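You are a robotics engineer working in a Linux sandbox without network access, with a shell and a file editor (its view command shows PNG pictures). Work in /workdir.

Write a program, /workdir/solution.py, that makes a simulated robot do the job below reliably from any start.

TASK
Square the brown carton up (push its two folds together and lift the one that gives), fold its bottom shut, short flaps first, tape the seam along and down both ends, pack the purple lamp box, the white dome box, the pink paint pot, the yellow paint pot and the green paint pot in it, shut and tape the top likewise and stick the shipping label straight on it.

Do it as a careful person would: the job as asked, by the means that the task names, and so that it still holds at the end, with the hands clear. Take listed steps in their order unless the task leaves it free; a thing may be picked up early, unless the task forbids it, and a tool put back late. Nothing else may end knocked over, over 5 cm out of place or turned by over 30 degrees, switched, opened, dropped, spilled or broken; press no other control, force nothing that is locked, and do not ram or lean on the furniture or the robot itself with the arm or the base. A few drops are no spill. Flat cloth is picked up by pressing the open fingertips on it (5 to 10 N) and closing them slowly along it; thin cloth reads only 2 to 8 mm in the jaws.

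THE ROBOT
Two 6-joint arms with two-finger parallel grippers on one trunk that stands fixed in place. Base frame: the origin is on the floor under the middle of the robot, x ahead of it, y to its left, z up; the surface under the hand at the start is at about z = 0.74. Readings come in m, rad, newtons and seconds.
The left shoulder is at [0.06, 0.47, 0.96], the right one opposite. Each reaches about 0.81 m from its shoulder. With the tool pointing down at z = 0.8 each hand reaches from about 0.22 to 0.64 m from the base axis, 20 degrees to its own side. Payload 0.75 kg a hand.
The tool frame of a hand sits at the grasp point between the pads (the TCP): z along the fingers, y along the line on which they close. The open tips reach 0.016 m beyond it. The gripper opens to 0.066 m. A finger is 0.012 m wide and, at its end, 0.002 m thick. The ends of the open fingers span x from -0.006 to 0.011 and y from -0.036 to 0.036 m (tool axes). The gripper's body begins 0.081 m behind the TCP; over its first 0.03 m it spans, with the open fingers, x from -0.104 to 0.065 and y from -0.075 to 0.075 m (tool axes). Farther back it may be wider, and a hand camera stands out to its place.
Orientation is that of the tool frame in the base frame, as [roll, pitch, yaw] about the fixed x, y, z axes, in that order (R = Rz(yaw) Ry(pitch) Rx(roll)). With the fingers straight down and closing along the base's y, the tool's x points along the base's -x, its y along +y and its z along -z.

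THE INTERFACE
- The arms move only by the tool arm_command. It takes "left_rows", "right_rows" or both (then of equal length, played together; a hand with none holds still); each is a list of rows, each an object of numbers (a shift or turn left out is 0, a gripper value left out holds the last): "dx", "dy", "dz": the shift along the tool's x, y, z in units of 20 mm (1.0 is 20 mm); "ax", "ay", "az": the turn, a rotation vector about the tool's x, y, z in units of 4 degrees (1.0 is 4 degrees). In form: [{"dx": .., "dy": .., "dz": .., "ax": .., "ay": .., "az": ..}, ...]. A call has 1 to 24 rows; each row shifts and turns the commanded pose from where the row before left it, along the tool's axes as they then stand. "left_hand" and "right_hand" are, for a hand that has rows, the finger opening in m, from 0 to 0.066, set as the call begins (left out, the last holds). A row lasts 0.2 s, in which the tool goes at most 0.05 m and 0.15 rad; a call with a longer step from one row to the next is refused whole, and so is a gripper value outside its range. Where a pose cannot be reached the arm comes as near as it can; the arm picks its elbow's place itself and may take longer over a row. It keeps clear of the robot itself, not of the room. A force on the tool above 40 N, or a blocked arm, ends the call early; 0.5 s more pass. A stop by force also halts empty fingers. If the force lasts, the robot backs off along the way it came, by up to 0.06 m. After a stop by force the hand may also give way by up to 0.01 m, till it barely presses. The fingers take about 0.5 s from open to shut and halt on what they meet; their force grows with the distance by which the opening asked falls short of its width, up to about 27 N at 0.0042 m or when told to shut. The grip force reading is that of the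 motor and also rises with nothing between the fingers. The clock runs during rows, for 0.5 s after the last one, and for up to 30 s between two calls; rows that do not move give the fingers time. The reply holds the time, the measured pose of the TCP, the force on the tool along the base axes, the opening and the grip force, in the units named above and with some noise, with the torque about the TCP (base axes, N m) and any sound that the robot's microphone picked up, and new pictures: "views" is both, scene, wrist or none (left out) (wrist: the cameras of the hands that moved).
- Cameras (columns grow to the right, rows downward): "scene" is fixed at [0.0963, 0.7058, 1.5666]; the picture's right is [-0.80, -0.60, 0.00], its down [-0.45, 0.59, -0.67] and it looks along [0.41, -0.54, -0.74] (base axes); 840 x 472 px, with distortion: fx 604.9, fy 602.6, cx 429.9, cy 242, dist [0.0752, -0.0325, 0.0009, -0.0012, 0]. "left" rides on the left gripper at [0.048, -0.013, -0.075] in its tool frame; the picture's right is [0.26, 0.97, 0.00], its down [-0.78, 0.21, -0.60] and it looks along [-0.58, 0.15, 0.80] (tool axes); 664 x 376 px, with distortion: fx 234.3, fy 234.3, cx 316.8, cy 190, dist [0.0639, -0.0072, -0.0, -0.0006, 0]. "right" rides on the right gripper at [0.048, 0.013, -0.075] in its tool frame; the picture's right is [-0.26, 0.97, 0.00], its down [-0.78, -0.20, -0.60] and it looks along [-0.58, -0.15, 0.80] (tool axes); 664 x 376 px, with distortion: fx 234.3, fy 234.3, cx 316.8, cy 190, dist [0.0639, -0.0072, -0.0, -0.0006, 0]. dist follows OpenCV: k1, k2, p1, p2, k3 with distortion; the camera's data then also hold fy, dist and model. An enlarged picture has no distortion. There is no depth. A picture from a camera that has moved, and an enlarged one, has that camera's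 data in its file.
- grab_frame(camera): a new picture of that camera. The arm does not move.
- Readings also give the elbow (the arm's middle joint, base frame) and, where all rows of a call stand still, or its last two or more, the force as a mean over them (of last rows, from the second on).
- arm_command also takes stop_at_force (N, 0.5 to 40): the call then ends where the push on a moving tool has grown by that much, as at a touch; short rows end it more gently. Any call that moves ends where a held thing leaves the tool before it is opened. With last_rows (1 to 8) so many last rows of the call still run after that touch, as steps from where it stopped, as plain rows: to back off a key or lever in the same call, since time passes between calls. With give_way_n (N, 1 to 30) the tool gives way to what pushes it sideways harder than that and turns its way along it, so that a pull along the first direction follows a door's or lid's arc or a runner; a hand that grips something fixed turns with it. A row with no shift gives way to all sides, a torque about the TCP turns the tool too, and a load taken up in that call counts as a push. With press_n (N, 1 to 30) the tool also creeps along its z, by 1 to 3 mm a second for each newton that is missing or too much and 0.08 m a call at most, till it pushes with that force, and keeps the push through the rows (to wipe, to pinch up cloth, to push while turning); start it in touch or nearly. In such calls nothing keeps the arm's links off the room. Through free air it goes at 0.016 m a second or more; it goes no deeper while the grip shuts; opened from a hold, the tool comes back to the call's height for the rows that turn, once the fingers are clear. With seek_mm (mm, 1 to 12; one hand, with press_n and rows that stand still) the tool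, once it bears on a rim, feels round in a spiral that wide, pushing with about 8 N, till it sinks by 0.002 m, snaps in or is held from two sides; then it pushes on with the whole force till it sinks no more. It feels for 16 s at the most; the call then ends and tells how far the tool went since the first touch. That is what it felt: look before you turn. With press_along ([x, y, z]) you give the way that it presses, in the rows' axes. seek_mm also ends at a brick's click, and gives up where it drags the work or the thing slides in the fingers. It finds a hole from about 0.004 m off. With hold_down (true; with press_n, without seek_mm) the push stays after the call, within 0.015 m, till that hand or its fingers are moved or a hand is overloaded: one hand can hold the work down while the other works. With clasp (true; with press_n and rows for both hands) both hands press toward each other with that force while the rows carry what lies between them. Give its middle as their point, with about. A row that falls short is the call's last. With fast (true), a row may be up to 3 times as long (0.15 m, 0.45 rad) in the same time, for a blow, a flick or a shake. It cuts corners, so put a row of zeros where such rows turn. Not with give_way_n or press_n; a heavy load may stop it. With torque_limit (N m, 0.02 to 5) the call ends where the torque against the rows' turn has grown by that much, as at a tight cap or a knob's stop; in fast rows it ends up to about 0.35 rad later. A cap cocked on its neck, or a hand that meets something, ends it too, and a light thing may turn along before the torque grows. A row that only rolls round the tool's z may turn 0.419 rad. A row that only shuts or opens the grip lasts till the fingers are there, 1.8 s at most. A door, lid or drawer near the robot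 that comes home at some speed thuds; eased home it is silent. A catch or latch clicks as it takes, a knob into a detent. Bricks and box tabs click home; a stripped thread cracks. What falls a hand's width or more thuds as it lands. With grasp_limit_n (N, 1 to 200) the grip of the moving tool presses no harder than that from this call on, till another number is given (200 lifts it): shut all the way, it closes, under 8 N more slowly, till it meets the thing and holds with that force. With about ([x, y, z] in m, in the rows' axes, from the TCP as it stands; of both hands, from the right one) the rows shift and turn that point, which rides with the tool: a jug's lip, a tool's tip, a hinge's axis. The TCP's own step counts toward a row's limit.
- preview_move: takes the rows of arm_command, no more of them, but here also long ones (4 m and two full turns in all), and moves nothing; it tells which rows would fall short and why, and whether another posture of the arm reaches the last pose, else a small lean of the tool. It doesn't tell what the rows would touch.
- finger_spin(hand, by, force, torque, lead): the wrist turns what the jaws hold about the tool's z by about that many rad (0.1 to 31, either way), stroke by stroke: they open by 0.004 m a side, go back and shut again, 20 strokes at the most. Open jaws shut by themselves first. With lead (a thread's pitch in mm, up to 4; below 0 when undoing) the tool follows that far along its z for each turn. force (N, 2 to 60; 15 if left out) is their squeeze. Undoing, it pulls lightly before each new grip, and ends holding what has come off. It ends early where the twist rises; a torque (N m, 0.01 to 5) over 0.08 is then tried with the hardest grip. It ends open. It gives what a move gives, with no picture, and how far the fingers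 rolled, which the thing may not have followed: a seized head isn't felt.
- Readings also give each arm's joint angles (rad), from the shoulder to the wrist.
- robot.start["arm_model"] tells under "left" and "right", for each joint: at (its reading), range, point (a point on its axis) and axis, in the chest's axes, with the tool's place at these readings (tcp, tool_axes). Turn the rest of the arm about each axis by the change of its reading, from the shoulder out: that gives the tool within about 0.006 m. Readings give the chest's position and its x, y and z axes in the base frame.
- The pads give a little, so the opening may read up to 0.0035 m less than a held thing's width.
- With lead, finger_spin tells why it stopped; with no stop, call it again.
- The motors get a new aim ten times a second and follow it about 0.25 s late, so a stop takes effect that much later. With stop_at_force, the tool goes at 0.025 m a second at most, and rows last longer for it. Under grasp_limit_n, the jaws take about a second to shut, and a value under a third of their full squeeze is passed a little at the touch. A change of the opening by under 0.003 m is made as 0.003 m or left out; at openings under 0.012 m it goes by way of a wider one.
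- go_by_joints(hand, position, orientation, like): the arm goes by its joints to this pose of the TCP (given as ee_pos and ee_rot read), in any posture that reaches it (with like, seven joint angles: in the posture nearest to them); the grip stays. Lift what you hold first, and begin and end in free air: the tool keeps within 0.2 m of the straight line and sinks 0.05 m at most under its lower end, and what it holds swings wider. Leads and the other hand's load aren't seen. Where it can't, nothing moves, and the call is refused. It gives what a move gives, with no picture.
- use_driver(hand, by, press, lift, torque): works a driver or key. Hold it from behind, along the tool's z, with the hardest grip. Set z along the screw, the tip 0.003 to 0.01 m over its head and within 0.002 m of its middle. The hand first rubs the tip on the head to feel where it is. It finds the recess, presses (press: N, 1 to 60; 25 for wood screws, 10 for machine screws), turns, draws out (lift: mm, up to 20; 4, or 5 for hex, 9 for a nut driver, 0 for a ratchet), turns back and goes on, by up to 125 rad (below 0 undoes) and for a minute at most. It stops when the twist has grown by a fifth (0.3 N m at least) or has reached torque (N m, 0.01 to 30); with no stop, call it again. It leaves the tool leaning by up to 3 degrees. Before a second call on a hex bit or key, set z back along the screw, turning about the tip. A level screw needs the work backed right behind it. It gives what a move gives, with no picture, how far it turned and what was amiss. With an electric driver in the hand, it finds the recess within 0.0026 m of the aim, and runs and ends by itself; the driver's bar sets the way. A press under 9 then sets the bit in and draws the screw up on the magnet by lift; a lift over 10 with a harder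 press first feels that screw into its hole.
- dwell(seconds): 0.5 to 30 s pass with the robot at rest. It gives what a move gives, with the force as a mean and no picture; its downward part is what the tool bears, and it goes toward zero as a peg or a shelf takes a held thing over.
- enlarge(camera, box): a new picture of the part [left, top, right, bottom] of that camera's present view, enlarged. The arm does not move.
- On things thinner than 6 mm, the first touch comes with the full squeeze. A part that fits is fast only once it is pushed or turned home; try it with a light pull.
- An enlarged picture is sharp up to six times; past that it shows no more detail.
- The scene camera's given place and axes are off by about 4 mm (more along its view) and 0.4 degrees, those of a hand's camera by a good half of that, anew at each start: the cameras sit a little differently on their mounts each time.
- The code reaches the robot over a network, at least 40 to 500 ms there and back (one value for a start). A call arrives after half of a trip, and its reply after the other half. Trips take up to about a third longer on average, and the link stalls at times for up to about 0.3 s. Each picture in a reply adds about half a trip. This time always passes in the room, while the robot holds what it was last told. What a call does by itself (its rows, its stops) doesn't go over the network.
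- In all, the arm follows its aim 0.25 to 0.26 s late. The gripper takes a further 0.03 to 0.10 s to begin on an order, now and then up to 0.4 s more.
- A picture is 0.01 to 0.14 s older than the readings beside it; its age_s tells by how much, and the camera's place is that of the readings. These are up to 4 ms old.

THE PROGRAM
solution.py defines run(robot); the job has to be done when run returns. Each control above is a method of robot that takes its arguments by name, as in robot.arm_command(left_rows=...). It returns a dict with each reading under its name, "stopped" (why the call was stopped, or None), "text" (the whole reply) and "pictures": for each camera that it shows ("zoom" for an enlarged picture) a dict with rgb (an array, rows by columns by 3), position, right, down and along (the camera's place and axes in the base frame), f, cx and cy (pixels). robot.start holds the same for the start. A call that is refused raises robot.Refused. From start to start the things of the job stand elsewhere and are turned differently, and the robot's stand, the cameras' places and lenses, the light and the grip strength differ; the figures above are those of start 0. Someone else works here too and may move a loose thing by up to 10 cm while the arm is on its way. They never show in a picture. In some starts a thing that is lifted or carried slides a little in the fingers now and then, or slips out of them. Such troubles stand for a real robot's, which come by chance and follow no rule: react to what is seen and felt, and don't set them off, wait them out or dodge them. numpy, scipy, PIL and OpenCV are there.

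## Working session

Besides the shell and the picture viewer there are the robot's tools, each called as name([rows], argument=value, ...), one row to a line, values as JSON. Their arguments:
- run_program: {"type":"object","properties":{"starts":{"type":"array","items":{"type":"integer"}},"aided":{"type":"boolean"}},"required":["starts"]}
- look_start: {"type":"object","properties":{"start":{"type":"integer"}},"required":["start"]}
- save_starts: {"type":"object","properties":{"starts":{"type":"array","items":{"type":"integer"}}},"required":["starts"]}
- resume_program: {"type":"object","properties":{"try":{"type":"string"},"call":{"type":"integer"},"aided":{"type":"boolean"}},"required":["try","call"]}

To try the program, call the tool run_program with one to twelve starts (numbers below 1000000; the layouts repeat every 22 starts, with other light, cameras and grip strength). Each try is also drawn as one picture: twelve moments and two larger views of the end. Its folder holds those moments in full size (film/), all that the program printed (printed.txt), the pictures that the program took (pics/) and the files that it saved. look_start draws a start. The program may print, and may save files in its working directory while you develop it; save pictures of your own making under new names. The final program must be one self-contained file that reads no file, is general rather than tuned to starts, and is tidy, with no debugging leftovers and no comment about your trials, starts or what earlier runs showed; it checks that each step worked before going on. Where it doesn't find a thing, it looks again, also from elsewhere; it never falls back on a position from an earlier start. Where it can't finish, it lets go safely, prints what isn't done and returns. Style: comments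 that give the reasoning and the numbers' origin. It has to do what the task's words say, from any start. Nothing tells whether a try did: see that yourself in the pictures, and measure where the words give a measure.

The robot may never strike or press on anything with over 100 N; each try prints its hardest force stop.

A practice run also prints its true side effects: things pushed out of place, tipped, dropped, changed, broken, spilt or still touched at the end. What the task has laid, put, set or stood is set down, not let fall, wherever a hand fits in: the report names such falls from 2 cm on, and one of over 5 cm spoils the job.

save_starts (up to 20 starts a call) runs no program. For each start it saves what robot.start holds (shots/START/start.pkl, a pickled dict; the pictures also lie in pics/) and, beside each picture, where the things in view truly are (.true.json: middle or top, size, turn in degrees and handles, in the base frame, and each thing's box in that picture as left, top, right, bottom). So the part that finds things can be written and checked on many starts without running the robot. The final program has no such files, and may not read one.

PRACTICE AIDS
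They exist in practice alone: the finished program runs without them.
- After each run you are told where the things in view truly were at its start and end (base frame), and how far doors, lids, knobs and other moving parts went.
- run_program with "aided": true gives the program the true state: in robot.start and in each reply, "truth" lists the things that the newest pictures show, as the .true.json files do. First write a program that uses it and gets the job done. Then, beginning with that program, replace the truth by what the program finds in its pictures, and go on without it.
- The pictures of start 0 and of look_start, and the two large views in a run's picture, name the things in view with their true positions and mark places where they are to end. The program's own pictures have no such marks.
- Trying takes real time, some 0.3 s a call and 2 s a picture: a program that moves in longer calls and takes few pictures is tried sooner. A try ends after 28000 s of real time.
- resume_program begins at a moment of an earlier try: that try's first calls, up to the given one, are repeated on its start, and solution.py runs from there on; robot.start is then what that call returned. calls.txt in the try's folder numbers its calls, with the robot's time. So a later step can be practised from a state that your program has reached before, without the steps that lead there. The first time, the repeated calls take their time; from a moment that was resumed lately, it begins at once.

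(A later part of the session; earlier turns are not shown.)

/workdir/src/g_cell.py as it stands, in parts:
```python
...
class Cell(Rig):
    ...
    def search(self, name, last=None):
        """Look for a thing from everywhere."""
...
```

View /workdir/v/m1.png

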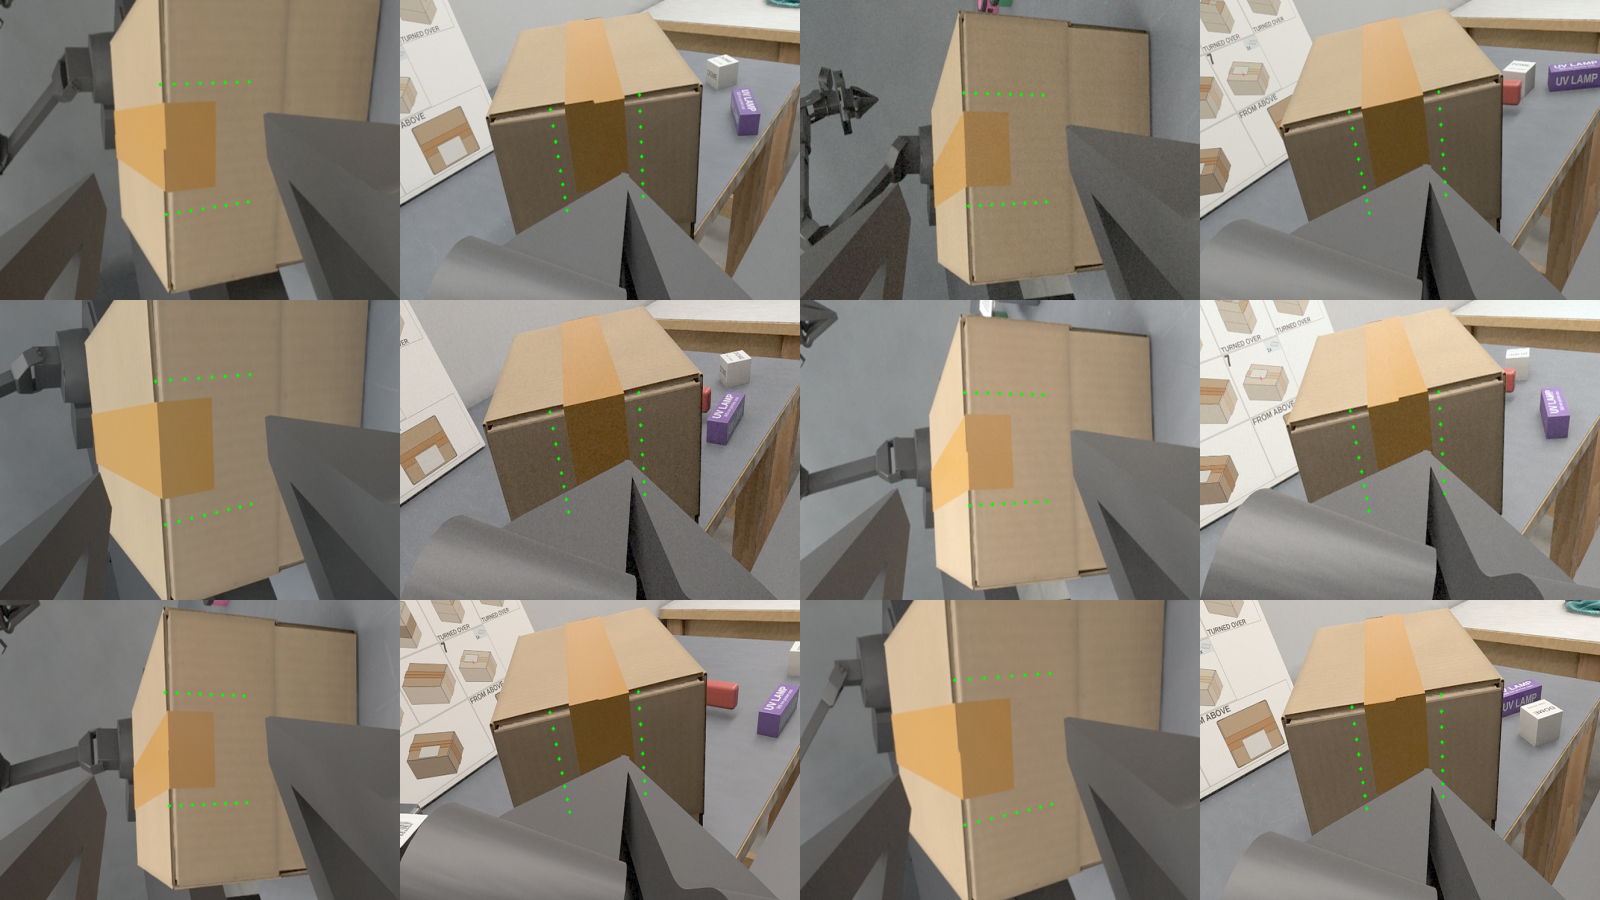

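View /workdir/v/m2.png

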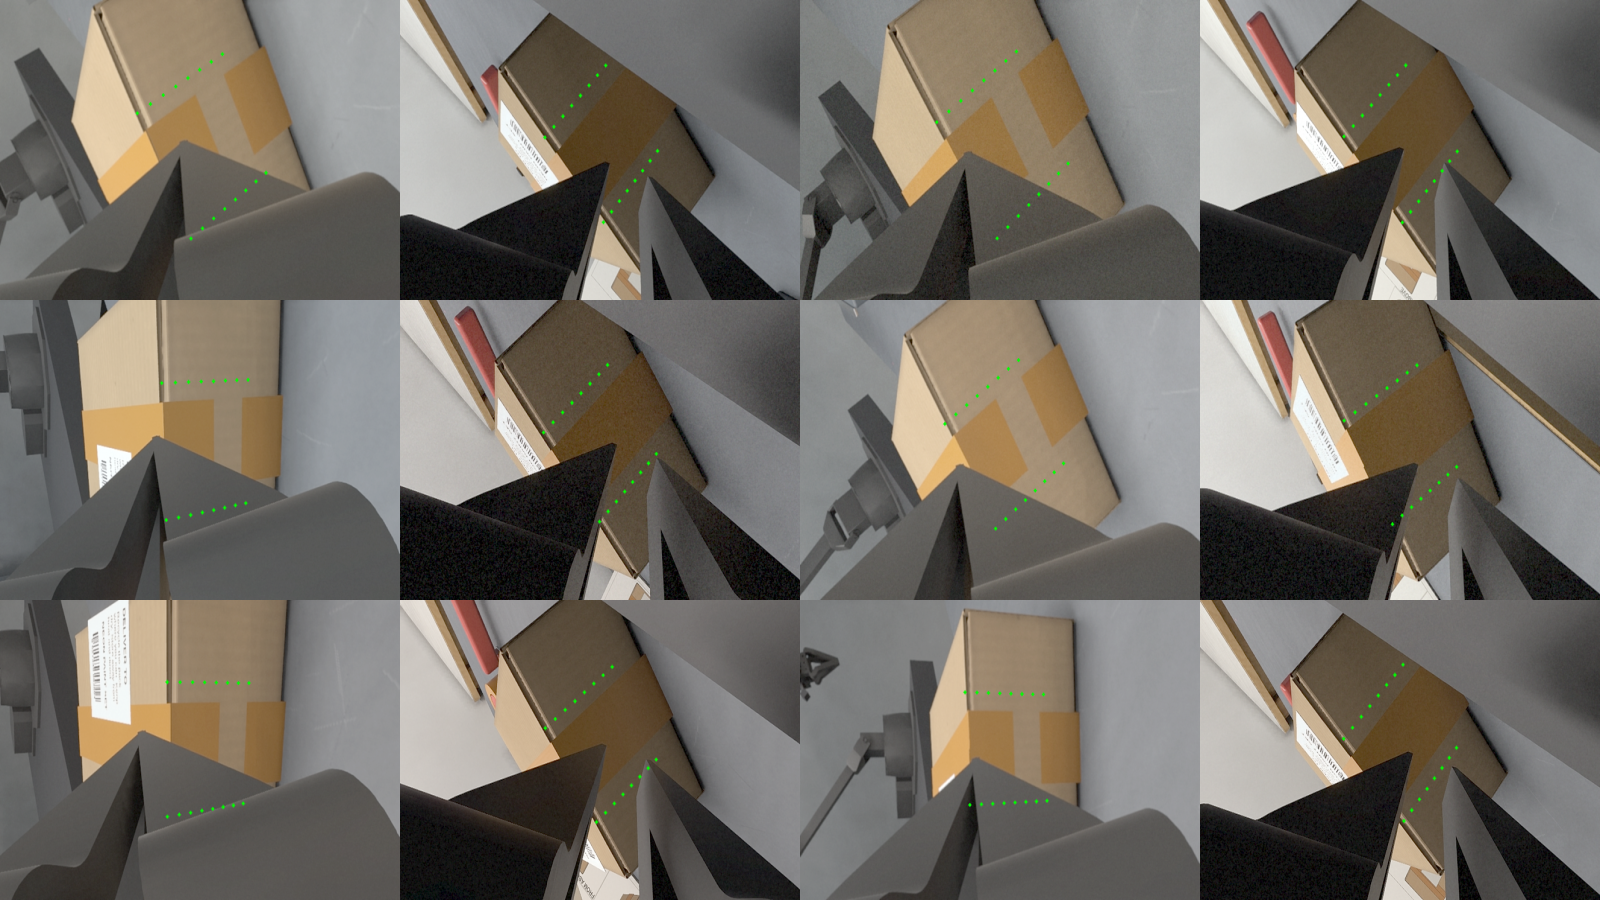

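```bash
cd /workdir; awk '/=== 13/,/=== 15/' runs/099_start44/log.txt | cut -c1-230; awk '/=== 5 lay/,/=== 6/' runs/099_start44/log.txt | grep "SAW\|TROUBLE" | cut -c1-200
```

```text
=== 13 make_way n 423 clock 1192.8
   SAW n=426 d=0.017 moved=0 mid=[ 0.396 -0.007  0.793] open=89.0 f1=-33 b1=-46 | err=[ 2.  -1.7  0.7] [ 0.1 -0.1 -1.2] true open=91 -41 -41
SAVED make_way_1_0 after call 428
   PACKED lamp n=431 seen=True at=[-36. -31.] jut=-2 true=[-40. -30. -82.] (431) tilt=0
   PACKED dome n=431 seen=True at=[ 15. -59.] jut=-8 true=[ 13. -59. -80.] (431) tilt=4
   PACKED pink n=431 seen=True at=[-16.  60.] jut=-11 true=[-19.  61. -79.] (431) tilt=6
   PACKED yellow n=431 seen=True at=[12. -9.] jut=-15 true=[  9.  -9. -81.] (431) tilt=0
   PACKED green n=431 seen=False at=[23. 38.] jut=-4 true=[ 40.  37. -75.] (431) tilt=86
=== 14 fold_short_flaps n 431 clock 1214.4
   SAW n=434 d=0.018 moved=1 mid=[ 0.396 -0.007  0.793] open=89.0 f1=-32 b1=-46 | err=[ 2.2 -1.   0.7] [ 0.1 -0.1 -1.2] true open=91 -41 -41
SAVED fold_short_flaps_1_0 after call 436
flap left left 1.57 [[-0.5, 0.0, -0.9], [-0.5, 0.0, -0.9], [-0.5, -0.0, -0.9], [-0.5, 0.0, -0.9], [-0.5, -0.0, -0.9], [-0.3, 0.0, -0.9], [-0.3, 0.0, -0.9], [-0.2, -0.0, -1.0], [0.0, -0.0, -1.0], [-0.0, 0.0, -1.0]]
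flap right right 1.86 [[0.7, -0.3, -0.6], [0.7, -0.3, -0.6], [0.7, -0.3, -0.6], [0.6, -0.2, -0.8], [0.5, -0.2, -0.9], [0.3, -0.2, -0.9], [0.2, -0.2, -1.0], [-0.0, -0.2, -1.0], [0.0, -0.2, -1.0], [0.0, -0.2, -1.0]]
   SAW n=441 d=0.028 moved=2 mid=[ 0.395 -0.004  0.793] open=89.0 f1=-32 b1=-46 | err=[1.6 1.3 0.7] [ 0.1 -0.1 -1.2] true open=91 -41 -41
lags [19.8  9.1] [0. 0.]
lags [19.3 -0.8] [11.9  5.5]
lags [18.9 -1.4] [14.  5.]
[pushed] n=445 t=1259.3
   l p=[0.337 0.054 0.834] e=[ 15 -14  30] a=[-4.4 -3.1  0.2] F=[ 12 -11  23] w=0.0 eq=[-0.5 -2.8 -1.3 -0.2 -1.3 -0.3] q=[ 0.98  0.62  1.43 -0.    1.04 -2.71]
   r p=[ 0.459 -0.078  0.812] e=[-5  7  0] a=[0.4 0.  0.8] F=[-4  3  4] w=0.0 eq=[ 0.7  0.1 -0.   0.4 -0.3 -0.3] q=[ 0.78  0.78  1.22 -0.    0.97  1.59]
   CARTON  n=445: c=[0.459, 0.059, 0.792] yaw=-45.0 tilt=90 Bb=90 Lb=90 Rb=90 Lt=121 Rt=158 Bw=89 Lw=91 Rw=91
TROUBLE 447 a flap does not give fold_short_flaps:82 push_flaps:66
[trouble] n=447 t=1279.9
   l p=[0.334 0.056 0.91 ] e=[-2 -1 -1] a=[ 0.3  0.5 -0.2] F=[-1  1 -4] w=0.0 eq=[ 0.1  0.2 -0.2  0.7  0.4 -0.6] q=[ 1.03  0.27  1.82 -0.19  0.55 -2.53]
   r p=[ 0.453 -0.075  0.911] e=[ 1 -1 -1] a=[ 0.1 -0.   0.2] F=[ 0  0 -3] w=0.0 eq=[-0.2  0.1 -0.   0.1  0.1 -0.4] q=[0.6  0.71 1.1  0.57 1.29 1.78]
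   CARTON  n=447: c=[0.456, 0.062, 0.792] yaw=-45.0 tilt=90 Lb=90 Bt=-41 Ft=-41 Lt=73 Rt=97 Bw=89 Lw=91 Rw=91
   SAW n=455 d=0.009 moved=9 mid=[0.393 0.002 0.793] open=89.0 f1=-38 b1=-44 | err=[2.5 2.3 0.7] [ 0.1 -0.  -2.1] true open=91 -41 -41
SAVED fold_short_flaps_1_1 after call 457
flap left left 1.62 [[-0.5, 0.0, -0.9], [-0.5, 0.0, -0.9], [-0.5, -0.0, -0.9], [-0.5, 0.0, -0.9], [-0.5, 0.0, -0.9], [-0.3, 0.0, -0.9], [-0.3, -0.0, -0.9], [-0.2, 0.0, -1.0], [-0.0, 0.0, -1.0], [0.0, -0.0, -1.0]]
flap right right 2.04 [[0.7, -0.3, -0.6], [0.7, -0.3, -0.6], [0.7, -0.3, -0.6], [0.6, -0.2, -0.8], [0.5, -0.2, -0.9], [0.3, -0.2, -0.9], [0.2, -0.2, -1.0], [0.0, -0.2, -1.0], [0.0, -0.2, -1.0], [0.0, -0.2, -1.0]]
   SAW n=461 d=0.014 moved=0 mid=[0.393 0.003 0.793] open=89.0 f1=-41 b1=-43 | err=[2.5 2.5 0.7] [ 0.  -0.1 -1.8] true open=91 -41 -41
lags [21.1  6.2] [0. 0.]
lags [19.4  0.6] [12.6  3.7]
lags [18.1 -0.7] [14.   4.1]
[pushed] n=465 t=1335.5
   l p=[0.334 0.065 0.835] e=[ 14 -13  31] a=[-4.4 -3.   0.1] F=[ 11 -10  24] w=0.0 eq=[-0.5 -3.1 -1.1 -0.  -1.1 -0.3] q=[ 0.98  0.58  1.49  0.    1.02 -2.73]
   r p=[ 0.455 -0.07   0.813] e=[-5  6  0] a=[0.4 0.1 0.9] F=[-1  4  2] w=0.0 eq=[ 0.6  0.   0.   0.5 -0.2 -0.5] q=[ 0.79  0.79  1.2  -0.    0.99  1.61]
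   CARTON  n=465: c=[0.453, 0.065, 0.792] yaw=-45.0 tilt=90 Bb=90 Lb=90 Rb=90 Lt=120 Rt=158 Bw=89 Lw=91 Rw=91
TROUBLE 467 a flap does not give fold_short_flaps:82 push_flaps:66
[trouble] n=467 t=1356.5
   l p=[0.333 0.065 0.911] e=[ 0 -2 -1] a=[ 0.   0.3 -0.2] F=[ 0  0 -3] w=0.0 eq=[-0.   0.3 -0.4  0.7  0.2 -0.7] q=[ 1.02  0.25  1.86 -0.18  0.53 -2.55]
   r p=[ 0.449 -0.066  0.911] e=[ 1  0 -1] a=[-0.  -0.1  0.3] F=[-1 -1 -4] w=0.0 eq=[-0.1  0.3 -0.4 -0.1  0.2 -0.3] q=[0.62 0.71 1.09 0.57 1.28 2.07]
   CARTON  n=467: c=[0.451, 0.068, 0.792] yaw=-45.0 tilt=90 Lb=90 Bt=-41 Ft=-41 Lt=73 Rt=97 Bw=89 Lw=91 Rw=91
   SAW n=475 d=0.010 moved=10 mid=[0.392 0.012 0.793] open=89.0 f1=-48 b1=-45 | err=[7.  6.6 0.7] [ 0.1 -0.  -1.9] true open=91 -41 -41
SAVED fold_short_flaps_1_2 after call 477
flap left left 1.66 [[-0.5, -0.2, -0.9], [-0.5, -0.2, -0.9], [-0.5, -0.2, -0.9], [-0.5, -0.2, -0.9], [-0.5, -0.2, -0.9], [-0.3, -0.2, -0.9], [-0.2, -0.2, -1.0], [0.0, -0.2, -1.0], [0.0, 0.0, -1.0], [-0.0, 0.0, -1.0]]
flap right right 2.01 [[0.7, -0.3, -0.6], [0.7, -0.3, -0.6], [0.7, -0.3, -0.6], [0.6, -0.2, -0.8], [0.5, -0.2, -0.9], [0.3, -0.2, -0.9], [0.2, -0.2, -1.0], [0.0, -0.2, -1.0], [-0.0, -0.2, -1.0], [0.0, -0.2, -1.0]]
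   SAW n=481 d=0.015 moved=5 mid=[0.388 0.009 0.793] open=89.0 f1=-43 b1=-44 | err=[3.  2.9 0.7] [ 0.  -0.  -1.9] true open=91 -41 -41
lags [8.9 5.8] [0. 0.]
lags [-1.4 -1.5] [5.3 3.5]
[pushed] n=484 t=1410.9
   l p=[0.326 0.082 0.815] e=[ 2 -2  4] a=[-0.4 -0.1  0. ] F=[ 2 -1  3] w=0.0 eq=[-0.1 -0.1 -0.5  0.2  0.3 -0.2] q=[ 0.97  0.6   1.54  0.    1.02 -2.73]
   r p=[ 0.456 -0.059  0.814] e=[-2  5  0] a=[0.4 0.  0.8] F=[-1  3  3] w=0.0 eq=[ 0.4  0.3 -0.5  0.4 -0.  -0.5] q=[ 0.81  0.82  1.14 -0.01  1.01  1.62]
   CARTON  n=484: c=[0.451, 0.068, 0.792] yaw=-45.0 tilt=90 Bb=90 Fb=90 Lb=90 Rb=90 Lt=154 Rt=153 Lw=91 Rw=91
=== 15 fold_long_flaps n 486 clock 1431.7
   SAW n=221 d=0.007 moved=1 mid=[ 0.409 -0.02   0.876] open=89.0 f-1=90 b-1=90 | err=[ 4.5  0.  -0.1] [0.1 0.1 0.6] true open=92 90 90
   SAW n=231 d=0.028 moved=2 mid=[ 0.411 -0.018  0.876] open=89.0 f-1=90 b-1=90 | err=[ 6.4  1.4 -0.2] [-0.1  0.   4.4] true open=92 90 90
TROUBLE 231 the carton was moved lay_down:160 hold_down:39 press_on:27 confirm_carton:228
   SAW n=242 d=0.006 moved=2 mid=[ 0.409 -0.02   0.876] open=89.0 f-1=90 b-1=90 | err=[ 4.4  0.1 -0.1] [0.  0.  0.6] true open=92 90 90
   SAW n=251 d=0.028 moved=2 mid=[ 0.41  -0.018  0.876] open=89.0 f-1=90 b-1=90 | err=[ 6.   1.1 -0.2] [-0.1  0.   4.5] true open=92 90 90
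```

```bash
cd /workdir; awk '/=== 8/,/=== 13/' runs/099_start44/log.txt | grep -v "^   [lr] p=\|SAW n" | cut -c1-200; cat src/h_carry.py
```

```text
=== 8 pack lamp n 306 clock 939.7
SAVED packlamp_1_0 after call 309
  carry lamp right -25 0.0 3.5
  carry lamp right -25 0.0 3.5
  carry lamp right -20 0.0 3.31
  carry lamp right -20 0.0 3.31
  carry lamp right -15 0.0 3.57
  carry lamp right -15 0.0 3.57
  carry lamp right -10 0.0 8.13
  carry lamp right -10 0.0 8.13
   SAW lamp 311 [-2.4  3.1  0. ] err (array([ 1.9,  2. , -0. ]), np.float64(-0.3))
   HELD lamp gripped n=313/313 w=0.035 in tool=[ 9.  4. 17.] tilt=0 yaw=-60.0
   SAW lamp 314 [-0.3 -0.1  0. ] err (array([ 2.6,  2.9, -0. ]), np.float64(-0.6))
   HELD lamp lifted n=315/315 w=0.035 in tool=[ 8.  5. 18.] tilt=0 yaw=-60.0
   HELD lamp over n=318/318 w=0.035 in tool=[11. -1. 16.] tilt=0 yaw=-136.0
   HELD lamp placed n=321/321 w=0.035 in tool=[11. -0. 16.] tilt=0 yaw=-135.0 deck=[-37. -27. -83.]
   PACKED lamp n=325 seen=True at=[-37. -30.] jut=-1 true=[-39. -30. -82.] (325) tilt=0
=== 9 pack dome n 325 clock 985.4
SAVED packdome_1_0 after call 329
  carry dome right -45 0.0 8.39
  carry dome right -45 0.0 8.39
  carry dome right -40 0.0 1.25
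  carry dome right -40 0.0 1.25
  carry dome right -35 0.0 0.78
  carry dome right -35 0.0 0.78
  carry dome right -30 0.0 0.61
  carry dome right -30 0.0 0.61
  carry dome right -25 0.0 0.66
  carry dome right -25 0.0 0.66
  carry dome right -20 0.0 1.07
  carry dome right -20 0.0 1.07
  carry dome right -15 0.0 9.15
  carry dome right -15 0.0 9.15
   SAW dome 331 [-0.2 -0.5  0. ] err (array([3. , 2.5, 0. ]), np.float64(0.3))
   HELD dome gripped n=336/336 w=0.05 in tool=[11. -2. 19.] tilt=0 yaw=24.0
   SAW dome 337 [ 0. -1.  0.] err (array([3. , 2.5, 0. ]), np.float64(0.0))
   HELD dome lifted n=338/338 w=0.05 in tool=[11. -2. 19.] tilt=1 yaw=24.0
   HELD dome over n=341/341 w=0.05 in tool=[10. -1. 19.] tilt=1 yaw=45.0
   HELD dome placed n=347/347 w=0.05 in tool=[10. -1. 19.] tilt=0 yaw=45.0 deck=[ 17. -58. -76.]
   PACKED lamp n=351 seen=True at=[-37. -34.] jut=-0 true=[-40. -30. -82.] (351) tilt=0
   PACKED dome n=351 seen=True at=[ 14. -61.] jut=-10 true=[ 13. -57. -79.] (351) tilt=4
=== 10 pack pink n 351 clock 1037.7
SAVED packpink_1_0 after call 355
  carry pink left -40 0.0 3.22
  carry pink left -40 0.0 3.22
  carry pink left -35 0.0 0.87
  carry pink left -35 0.0 0.87
  carry pink left -30 0.0 1.14
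  carry pink left -30 0.0 1.14
  carry pink left -25 0.0 1.96
  carry pink left -25 0.0 1.96
  carry pink left -20 0.0 8.8
  carry pink left -20 0.0 8.8
   SAW pink 357 [3.9 0.7 0. ] err (array([2.2, 1.5, 0. ]), np.float64(-1.5))
   HELD pink gripped n=360/360 w=0.0462 in tool=[12. -0. 18.] tilt=0 yaw=-135.0
   SAW pink 361 [0.  0.5 0. ] err (array([2.2, 2. , 0. ]), np.float64(1.2))
   HELD pink lifted n=362/362 w=0.0462 in tool=[12. -1. 19.] tilt=0 yaw=-135.0
   HELD pink over n=366/366 w=0.0462 in tool=[11. -2. 19.] tilt=0 yaw=71.0
   HELD pink placed n=369/369 w=0.0462 in tool=[11. -1. 20.] tilt=0 yaw=70.0 deck=[-19.  62. -79.]
   PACKED lamp n=375 seen=True at=[-37. -30.] jut=-1 true=[-40. -30. -82.] (375) tilt=0
   PACKED dome n=375 seen=True at=[ 15. -56.] jut=-8 true=[ 13. -57. -79.] (375) tilt=4
   PACKED pink n=375 seen=True at=[-16.  60.] jut=-11 true=[-19.  61. -79.] (375) tilt=6
=== 11 pack yellow n 375 clock 1092.0
SAVED packyellow_1_0 after call 379
  carry yellow left -20 0.0 9.62
  carry yellow left -20 0.0 9.62
  carry yellow left -15 0.0 3.29
  carry yellow left -15 0.0 3.29
  carry yellow left -10 0.0 1.57
  carry yellow left -10 0.0 1.57
  carry yellow left -5 0.0 1.77
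  carry yellow left -5 0.0 1.77
  carry yellow left 0 0.0 2.9
  carry yellow left 0 0.0 2.9
  carry yellow left 5 0.0 14.32
  carry yellow left 5 0.0 14.32
   SAW yellow 381 [1.1 0.9 0. ] err (array([1.4, 1.3, 0. ]), np.float64(-0.9))
   HELD yellow gripped n=383/383 w=0.0462 in tool=[ 7. -1. 21.] tilt=0 yaw=-12.0
   SAW yellow 384 [0.9 1.1 0. ] err (array([2.3, 1.4, 0. ]), np.float64(-0.9))
   HELD yellow lifted n=385/385 w=0.0462 in tool=[ 7. -1. 22.] tilt=1 yaw=-12.0
   HELD yellow over n=388/388 w=0.0462 in tool=[ 8. -0. 22.] tilt=0 yaw=30.0
   HELD yellow placed n=394/394 w=0.0462 in tool=[ 7.  0. 22.] tilt=2 yaw=30.0 deck=[ 12.  -9. -70.]
   PACKED lamp n=398 seen=True at=[-36. -32.] jut=-2 true=[-40. -30. -82.] (398) tilt=0
   PACKED dome n=398 seen=True at=[ 15. -59.] jut=-8 true=[ 13. -59. -79.] (398) tilt=4
   PACKED pink n=398 seen=True at=[-15.  59.] jut=-12 true=[-18.  60. -79.] (398) tilt=6
   PACKED yellow n=398 seen=True at=[ 11. -10.] jut=-15 true=[  9.  -8. -81.] (398) tilt=0
=== 12 pack green n 398 clock 1139.5
SAVED packgreen_1_0 after call 402
  carry green left -40 0.0 13.85
  carry green left -40 0.0 13.85
  carry green left -35 0.0 5.07
  carry green left -35 0.0 5.07
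  carry green left -30 0.0 5.13
  carry green left -30 0.0 5.13
  carry green left -25 0.0 5.22
  carry green left -25 0.0 5.22
  carry green left -20 0.0 5.33
  carry green left -20 0.0 5.33
  carry green left -15 0.0 5.47
  carry green left -15 0.0 5.47
  carry green left 5 0.0 9.34
  carry green left 5 0.0 9.36
  carry green left 10 0.0 10.81
  carry green left 10 0.0 10.81
   SAW green 404 [ 0.4 -0.7  0. ] err (array([1.7, 1.1, 0. ]), np.float64(1.1))
   HELD green gripped n=407/407 w=0.0462 in tool=[ 8.  0. 22.] tilt=0 yaw=-149.0
   SAW green 408 [ 1.5 -1.   0. ] err (array([2.2, 0.1, 0. ]), np.float64(-0.1))
   HELD green lifted n=409/409 w=0.0462 in tool=[ 8. -0. 22.] tilt=0 yaw=-149.0
   HELD green over n=413/413 w=0.0462 in tool=[ 6. -1. 23.] tilt=0 yaw=47.0
   HELD green placed n=419/419 w=0.0466 in tool=[ 6. -1. 23.] tilt=8 yaw=48.0 deck=[ 13.  41. -44.]
   PACKED lamp n=423 seen=True at=[-36. -31.] jut=-2 true=[-40. -30. -82.] (423) tilt=0
   PACKED dome n=423 seen=True at=[ 15. -58.] jut=-8 true=[ 13. -59. -80.] (423) tilt=4
   PACKED pink n=423 seen=True at=[-16.  60.] jut=-11 true=[-19.  61. -79.] (423) tilt=6
   PACKED yellow n=423 seen=True at=[12. -9.] jut=-15 true=[  9.  -9. -81.] (423) tilt=0
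   PACKED green n=423 seen=False at=[23. 38.] jut=-4 true=[ 40.  37. -75.] (423) tilt=86
=== 13 make_way n 423 clock 1192.8


# ------------------------------------------------------- moving the goods

WORK_SPACE = [block((200, 640), (-220, 250), (740, 800))]
# For each of the goods its place on the carton's floor and where it comes down (mm, along and across
# the seam), and its turn. They keep to the middle, since the short flaps swing far down while they are creased.
SLOTS = {"lamp": ((-35, -32), (-31, -20), 90), "dome": ((19, -59), (25, -47), 0), "pink": ((-23, 62), (-23, 53), 0),
         "yellow": ((15, -9), (22, 1), 0), "green": ((23, 38), (31, 46), 0)}
FLOOR = 2 * BOARD - 2 * DECK      # the inside of the bottom, from the deck
WIDTHS = {"gun": 0.023, **{name: SIZES[name][1] / 1000 for name in ITEMS}}
GRIP_DEPTH = 0.013                # the fingertips go this far below a thing's top; higher up the fingers are thick


class Carrying(Cell):

    def plan_carry(self, name, goals, price, way_down, leans):
        """The best hand, opening and grip to move a thing to one of these poses, and the tracks at both ends.

        With way_down it comes down at that point, and slides on from there."""
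        width, height = np.array(SIZES[name][1:]) / 1000
        spins = Pose(R=turn(Z, np.arange(0, 360, SYMMETRY[name])))
        which, spin = grid(np.arange(len(goals.p)), np.arange(len(spins.p)))
        picks, places, found = self.things[name] * spins, goals[which] * spins[spin], []
        aside = 0 if way_down is None else way_down - places.p
        for hand in HANDS:
            arm, others = self.arms[hand], self.obstacles(hand, [name, "contents"], other_arm=False)
            fingers, body = (self.gaps(hand, others, width + 0.006, tips=tips) for tips in (0, len(FINGER)))
            # What is packed already just slides aside, so the fingers may brush it.
            goods = self.gaps(hand, self.room + self.contents(), width + 0.006)
            for lean, play in zip(*grid(leans, [0.02, 0.01])):
                # Leaning fingers reach a little past the middle, so that their pads bear on a round thing too.
                R, opening = turn(Y, lean) @ DOWN, min(width + play, OPEN)
                grip = tip_at(vec(0.005 * R[0, 2], 0, height / 2 - GRIP_DEPTH), R)
                take, put, empty = picks * grip, places * grip, self.gaps(hand, others, opening, tips=1)
                try:
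                    _, pick, one = best_track(arm, stack([take.shifted(Z * 0.06), take]), lambda q, k: crowding(empty(q), 0.001, 0.012),
                                              2 * np.abs(take.R[:, 2, 1]))
                    _, place, two = best_track(arm, stack([put.shifted(aside + Z * up) for up in (self.headroom(), 0.04, 0)] + [put]),
                                               lambda q, k: crowding(fingers(q), -0.005, 0.004) / 3 + crowding(body(q), 0.002, 0.016)
                                               + crowding(goods(q), -0.014, 0.004), np.asarray(price)[which], near=pick[1])
                    found.append((one + two + (lean / 30) ** 2 - 200 * play, hand, opening, grip, pick, place))
                    log("  carry", name, hand, lean, round(one, 2), round(two, 2))
                except Trouble:
                    pass
        if not found:
            raise NoRoom(f"neither hand can move the {name}")
        return min(found, key=lambda f: f[0])[1:]

    def headroom(self):
        return 0.14 if self.carton.stands else 0.06

    def has(self, hand, name):
        """Whether the jaws stand at this thing's width. The pads give by up to 3.5 mm, and the gun may lever them apart."""
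        return -0.006 < self.opening(hand) - WIDTHS[name] < (0.016 if name == "gun" else 0.004)

    def holds(self, hand, name):
        if not self.has(hand, name):
            raise Trouble(f"the {name} is not in the {hand} hand as it should be")

    def pick_up(self, hand, name, opening, grip, track):
        arm = self.arms[hand]
        self.go(hand, track[0], opening)
        take = self.see_thing(name, hand) * forward(hand, track[1])
        self.move(**{hand: take}, speed=0.08)
        self.settle(hand)
        self.grip(hand, 0.0)
        self.held(hand, name, "gripped")
        self.holds(hand, name)
        if not tipped(self.things[name]):
            self.see_thing(name, hand, in_jaws=True)
        self.taken = self.things.pop(name), arm.solve(take.shifted(Z * 0.06)), arm.q
        arm.carried, arm.load, arm.weight = name, placed(grip.inv(), PARTS[name]), (0.6, TIP)
        self.move(**{hand: take.shifted(Z * 0.06)}, speed=0.1)
        self.held(hand, name, "lifted")
        self.holds(hand, name)

    def set_down(self, hand, place, above, on, aside=np.zeros(3)):
        """Bring what the hand carries to its place; it comes down `aside` of that, and slides into it."""
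        arm, goal = self.arms[hand], forward(hand, on)
        name = arm.carried
        self.go(hand, above)
        self.held(hand, name, "over")
        self.holds(hand, name)
        self.move(**{hand: goal.shifted(aside + Z * 0.045)}, speed=0.1)
        self.settle(hand)
        self.move(**{hand: [goal.shifted(aside + Z * 0.007), goal.shifted(Z * 0.004), goal]}, speed=0.04)
        # The joints' friction leaves the hand a little short.
        self.move(**{hand: goal.shifted(np.clip(goal.p - self.at(hand).p, -0.005, 0.005))}, speed=0.03)
        self.held(hand, name, "placed")
        self.holds(hand, name)
        self.things[name] = place
        arm.unload()
        self.grip(hand, WIDTHS[name] + 0.007)
        self.move(**{hand: [goal.shifted(Z * 0.05), forward(hand, above)]}, speed=0.1)

    def carry(self, name, goals, price, leans, way_down=None):
        """Move a thing to the best of these poses. Tells which hand did it."""
        hand, opening, grip, pick, place = self.plan_carry(name, goals, price, way_down, leans)
        self.park(OTHER[hand])
        self.pick_up(hand, name, opening, grip, pick)
        beside, on = forward(hand, place[-2]), forward(hand, place[-1])
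        self.set_down(hand, on * grip.inv(), place[0], place[-1], beside.p - on.p)
        return hand

    def clear(self, space):
        """Set aside those of the goods that stand in this space, and stand up any that lie on their side."""
        space = Shape.of([slab for slab in space if slab.corners()[:, 2].min() < TABLE + 0.06])

        def room(name, poses, others):
            parts = Shape.of(PARTS[name])
            return Shape(poses[:, None](parts.p), poses.R[:, None] @ parts.R, parts.half).gaps(others, 0.06)
        for name in sorted(set(ITEMS) - set(self.packed), key=lambda name: -abs(self.things[name].p[1])):
            here = self.things[name]
            if room(name, here[None], space)[0] > 0.012 and not tipped(here):
                continue
            x, y, yaw = grid(np.arange(self.edge + 0.03, 0.62, 0.015), np.arange(0.2, 0.56, 0.015) * np.sign(here.p[1]),
                             np.arange(0, SYMMETRY[name], 30))
            spots = Pose(np.c_[x, y, 0 * x + TABLE + HEIGHTS[name]], turn(Z, yaw))
            half = np.abs(spots.R[:, 0]) @ SIZES[name] / 2000
            price = (crowding(room(name, spots, space), 0.015, 0.03) + 4 * np.linalg.norm(spots.p - here.p, axis=1)
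                     + crowding(room(name, spots, Shape.of(self.obstacles("left", (name, "carton"), other_arm=False)[1:])), 0.015, 0.055) / 3
                     + np.where(x - half > self.edge, 0, np.inf))
            best = np.argsort(price)[:40:4]
            log("clear", name, here.p, spots.p[best[0]], price[best[0]])
            # A pot that lies is taken with the fingers leaning one way and set down with them leaning the other.
            # For that its lid has to face the robot; if it does not, the pot is turned round first.
            if tipped(here) and here.R[0, 2] > -0.3:
                self.carry(name, Pose(spots.p[best] + Z * 0.003, turn(Y, [-90] * len(best))), price[best], (-90, -75, 75, 90))
            self.carry(name, spots[best], price[best], np.outer([-1, 1], [30, 45, 60]).ravel() if tipped(here) else (-20, 0, 20))

    def pack(self, name):
        if name in self.packed:       # it slipped out of the hand over the carton
            return
        slot, way_down, yaw = SLOTS[name]
        # If the hand cannot get as far as the slot, the thing stays nearer to where it comes down.
        deck, points = self.carton.deck, np.c_[np.linspace(slot, way_down, 3) / 1000, [FLOOR + HEIGHTS[name]] * 3]
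        hand = self.carry(name, deck * Pose(points, turn(Z, yaw)), (0, 3, 6), range(-45, 46, 5), deck(points[-1]))
        self.packed[name] = deck.inv() * self.things.pop(name)
        self.see_goods(hand)

    def see_goods(self, hand):
        """Look straight down into the carton, past the open fingers, and measure what is in it."""
        deck = self.carton.deck
        height, roll = grid([0.2, 0.23], np.arange(0, 360, 15))
        poses = deck * Pose(np.outer(height, Z), turn(Z, roll) @ DOWN @ turn(Y, 14)) * Pose(-CAMERA)
        gaps = self.gaps(hand, self.obstacles(hand), OPEN)
        self.go(hand, best_track(self.arms[hand], poses[:, None], lambda q, k: crowding(gaps(q)), near=self.arms[hand].q)[1][0], OPEN)
        view = self.look(hand)
        for name, pose in self.packed.items():
            seen = find_thing(name, [view], deck * pose)
            if seen and seen.gap(deck * pose)[0] < 0.03:
                self.packed[name] = deck.inv() * seen
            self.saw_packed(name, seen)

    def outer_edge(self, name):
        """How far from the middle a packed thing reaches along the seam."""
        pose, size = self.packed[name], np.array(SIZES[name]) / 1000
        return abs(pose.p[0]) + (size[0] if name in POTS else np.abs(pose.R[0]) @ size) / 2

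    def jut(self, name):
        """How far a packed thing stands in the arc that a short flap's edge sweeps. It may stand on a bottom flap."""
        drop = HALF_SHORT_WALL - DECK - FLOOR - BOARD - SIZES[name][2] / 1000
        return self.outer_edge(name) - LONG / 2 + np.sqrt(FLAP ** 2 - drop ** 2)

    def tuck(self, name):
        """Rake a packed thing toward the middle with the shut fingers."""
        (x, y, _), deck, way = self.packed[name].p, self.carton.deck, self.jut(name) + 0.003
        out, rim = np.sign(x) * deck.R[:, 0], deck((np.sign(x) * self.outer_edge(name), y, FLOOR + SIZES[name][2] / 1000))
        R, tips = deck.R @ leanings(50, 5), np.concatenate([block(x, (-thick, thick), z).corners() for x, thick, z in FINGER[:3]])
        tips = (tips - TIP) @ np.swapaxes(R, 1, 2) - Z * GRIP_DEPTH
        touch = tip_at(rim - Z * GRIP_DEPTH - np.outer(np.where(tips[..., 2] < 0.002, tips @ out, 0).min(1), out), R)
        steps = stack([touch.shifted(out * off + Z * up) for off, up in ((0, 0.1), (0.009, 0.03), (0.009, 0), (-way, 0))])
        found = []
        for hand in HANDS:
            gaps = self.gaps(hand, self.room + self.carton.slabs(), 0.0)
            with suppress(Trouble):
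                found.append((*best_track(self.arms[hand], steps, lambda q, k: crowding(gaps(q), 0.0, 0.012), 10 * (1 + R[:, 2, 2]))[:0:-1], hand))
        if not found:
            raise NoRoom(f"the {name} cannot be reached in the carton")
        cost, track, hand = min(found, key=lambda f: f[0])
        log("tuck", name, way, hand, cost)
        poses = [forward(hand, q) for q in track]
        self.park(OTHER[hand])
        self.go(hand, track[0], 0.0)
        for pose, speed in zip(poses[1:], (0.1, 0.04, 0.02)):
            self.move(**{hand: pose}, speed=speed)
            self.settle(hand)
        self.move(**{hand: [poses[3].shifted(out * 0.005), poses[1], poses[0]]}, speed=0.08)
        self.packed[name] = self.packed[name].shifted(-np.sign(x) * way * X)

    def make_way(self):
        """See that the goods leave the short flaps room, by a little more than a measurement errs."""
        for _ in range(5):
            self.see_goods("left")
            name = max(self.packed, key=self.jut)
            if self.jut(name) < -0.0015:
                return
            self.tuck(name)
            self.look_round()
```

```bash
cd /workdir; grep -n "^SIZES" -A2 src/*.py; for n in lamp dome pink yellow green; do echo "== $n"; grep -H "HELD $n placed.*deck" runs/09[259]_*/log.txt | python3 -c "
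import sys,re
o=[]
for l in sys.stdin:
    d=[int(float(x)) for x in re.search(r'deck=\[(.*)\]',l).group(1).split()]
    if abs(d[0])<100 and abs(d[1])<90: o.append(f\"{d[0]},{d[1]},{d[2]}\")
print(' '.join(o))"; done; for n in pink yellow; do echo "== $n seen/true before green"; for f in runs/09[259]_*/log.txt; do awk '/=== 11/,/=== 12/' $f | grep "PACKED $n" | tail -1 | sed -E 's/.*seen=(\w)\w+ at=\[ *([-0-9]+)\. +([-0-9]+)\.\].*true=\[ *([-0-9]+)\. +([-0-9]+)\..*/\1(\2,\3|\4,\5)/' | tr '\n' ' '; done; echo; done; grep -c "^tuck" runs/09[259]_*/log.txt | tr '\n' ' '; grep -n "def gaps" -B3 -A28 src/e_plan.py
```

```text
src/f_see.py:6:SIZES = {"lamp": (105, 36, 32), "dome": (52, 52, 40), "pink": (46, 46, 40), "yellow": (46, 46, 40),
src/f_see.py-7-         "green": (46, 46, 40), "label": (76, 114, 0)}
src/f_see.py-8-POTS = ("pink", "yellow", "green")
== lamp
-38,-32,-80 -37,-32,-77 -34,-30,-81 -35,-33,-79 -33,-29,-82 -34,-31,-80 -38,-33,-82 -37,-30,-82 -34,-33,-80 -37,-32,-79 -32,-35,-81 -33,-28,-82 -37,-33,-82 -36,-32,-78 -34,-34,-78 -35,-32,-80 -36,-32,-79 -34,-30,-82 -34,-33,-80 -37,-27,-83 -35,-32,-82 -35,-33,-79
== dome
16,-57,-77 18,-60,-77 20,-58,-77 21,-57,-77 22,-59,-79 20,-59,-74 17,-58,-76 19,-59,-74 21,-58,-78 18,-63,-75 23,-63,-77 19,-59,-79 20,-58,-75 18,-57,-73 23,-59,-78 18,-58,-79 18,-58,-75 17,-60,-74 21,-60,-76 17,-58,-76 20,-62,-73 20,-60,-77
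== pink
-22,62,-79 -21,58,-78 -22,61,-74 -24,63,-74 -22,61,-76 -19,59,-75 -21,59,-77 -21,64,-78 -21,59,-72 -24,63,-77 -21,62,-77 -23,63,-77 -24,60,-78 -18,62,-79 -23,61,-76 -20,61,-78 -20,61,-79 -19,62,-79 -21,62,-76 -20,61,-78
== yellow
16,-11,-79 11,-10,-69 13,-10,-70 14,-10,-76 11,-11,-68 14,-7,-69 17,-11,-76 16,-10,-77 13,-10,-75 12,-9,-66 16,-9,-77 13,-12,-72 12,-11,-79 14,-11,-70 15,-10,-76 15,-10,-76 13,-11,-69 12,-9,-70 14,-10,-76 13,-10,-77
== green
24,36,-79 24,37,-78 20,38,-71 23,39,-75 23,36,-68 25,39,-71 22,38,-70 20,38,-75 22,37,-65 22,39,-74 24,38,-76 19,37,-71 22,37,-69 23,37,-73 23,37,-77 26,39,-75 28,39,-78 13,41,-44 23,37,-77 25,38,-78
== pink seen/true before green
T(-18,59|-20,61) T(-18,59|-20,59) T(-20,60|-21,61) T(-21,58|-22,61) T(-17,58|-23,60) T(-17,59|-20,56) T(-21,58|-23,59) T(-18,59|-19,61) T(-20,61|-20,60) T(-19,60|-28,60) T(-20,60|-19,60) T(-18,58|-22,61) T(-20,58|-20,61) T(-16,58|-17,61) T(-18,57|-21,60) T(-19,59|-20,61) T(-18,60|-21,61) T(-15,59|-18,60) T(-17,58|-19,61) T(-16,58|-17,61) 
== yellow seen/true before green
F(15,-9|16,-9) T(13,-9|14,-8) T(12,-8|15,-7) T(12,-10|15,-9) T(13,-10|9,-7) T(13,-5|14,-9) T(13,-9|14,-9) T(11,-10|14,-9) T(11,-8|15,-9) T(16,-9|14,-9) T(11,-9|17,-10) T(14,-11|13,-9) T(12,-10|15,-9) T(11,-10|13,-8) T(13,-10|15,-8) T(13,-12|16,-8) T(12,-10|14,-9) T(11,-10|9,-8) T(12,-10|14,-8) T(13,-11|16,-9) 
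runs/092_start20/log.txt:0 runs/092_start21/log.txt:1 runs/092_start30/log.txt:0 runs/092_start32/log.txt:0 runs/092_start34/log.txt:0 runs/092_start35/log.txt:1 runs/092_start36/log.txt:1 runs/092_start37/log.txt:0 runs/095_start20/log.txt:2 runs/095_start23/log.txt:0 runs/095_start25/log.txt:1 runs/095_start26/log.txt:1 runs/095_start27/log.txt:2 runs/095_start28/log.txt:0 runs/095_start32/log.txt:0 runs/095_start33/log.txt:1 runs/095_start34/log.txt:1 runs/095_start37/log.txt:0 runs/095_start38/log.txt:0 runs/095_start39/log.txt:0 runs/099_start37/log.txt:2 runs/099_start40/log.txt:1 runs/099_start41/log.txt:0 runs/099_start44/log.txt:0 runs/099_start46/log.txt:1 runs/099_start51/log.txt:0 54-    def during(self, moments):
55-        return Shape(self.p[moments], self.R[moments], self.half) if len(self.p) > 1 else self
56-
57:    def gaps(self, other, most=0.05):
58-        """For each moment the least gap to another shape: below zero where they overlap."""
59-        count, batch = max(len(self.p), len(other.p)), 1 + 100000 // (len(self.half) * len(other.half))
60-        if count > batch:             # in batches, to spare memory
61-            return np.concatenate([self.during(slice(i, i + batch)).gaps(other.during(slice(i, i + batch)), most)
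62-                                   for i in range(0, count, batch)])
63-        pa, Ra, pb, Rb = (np.broadcast_to(v, (count,) + v.shape[1:]) for v in (self.p, self.R, other.p, other.R))
64-        # Only pairs whose one box comes near the ball round the other are worked out in full.
65-        local = pa[:, None] @ Rb - (pb[:, :, None] @ Rb)
66-        outside = np.maximum(np.abs(local) - other.half[:, None], 0)
67-        k, j, i = np.nonzero((outside * outside).sum(-1) < (most + np.linalg.norm(self.half, axis=1)) ** 2)
68-        a, b = self.half[i], other.half[j]
69-        M = np.swapaxes(Ra[k, i], 1, 2) @ Rb[k, j]
70-        t = ((pb[k, j] - pa[k, i])[:, None] @ Ra[k, i])[:, 0]
71-        A, u, v = np.abs(M), [1, 2, 0], [2, 0, 1]
72-        # Two boxes are apart by the widest gap along a face's normal or across two edges.
73-        faces = np.maximum(np.abs(t) - a - (A @ b[..., None])[..., 0],
74-                           np.abs(t[:, None] @ M)[:, 0] - b - (a[:, None] @ A)[:, 0])
75-        edges = (np.abs(t[:, v, None] * M[:, u] - t[:, u, None] * M[:, v])
76-                 - a[:, u, None] * A[:, v] - a[:, v, None] * A[:, u]
77-                 - b[:, None, u] * A[:, :, v] - b[:, None, v] * A[:, :, u] - 1e-5) / np.sqrt(np.maximum(1 - M * M, 1e-9))
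78-        least = np.full(count, most)
79-        np.minimum.at(least, k, np.maximum(faces.max(1), edges.max((1, 2))))
80-        return least
81-
82-
83-def self_gaps(shape):
84-    """Gaps between a hand (past its wrist) and its own upper arm."""
85-    return shape.only(slice(7, None)).gaps(shape.only(slice(0, 3)))
```

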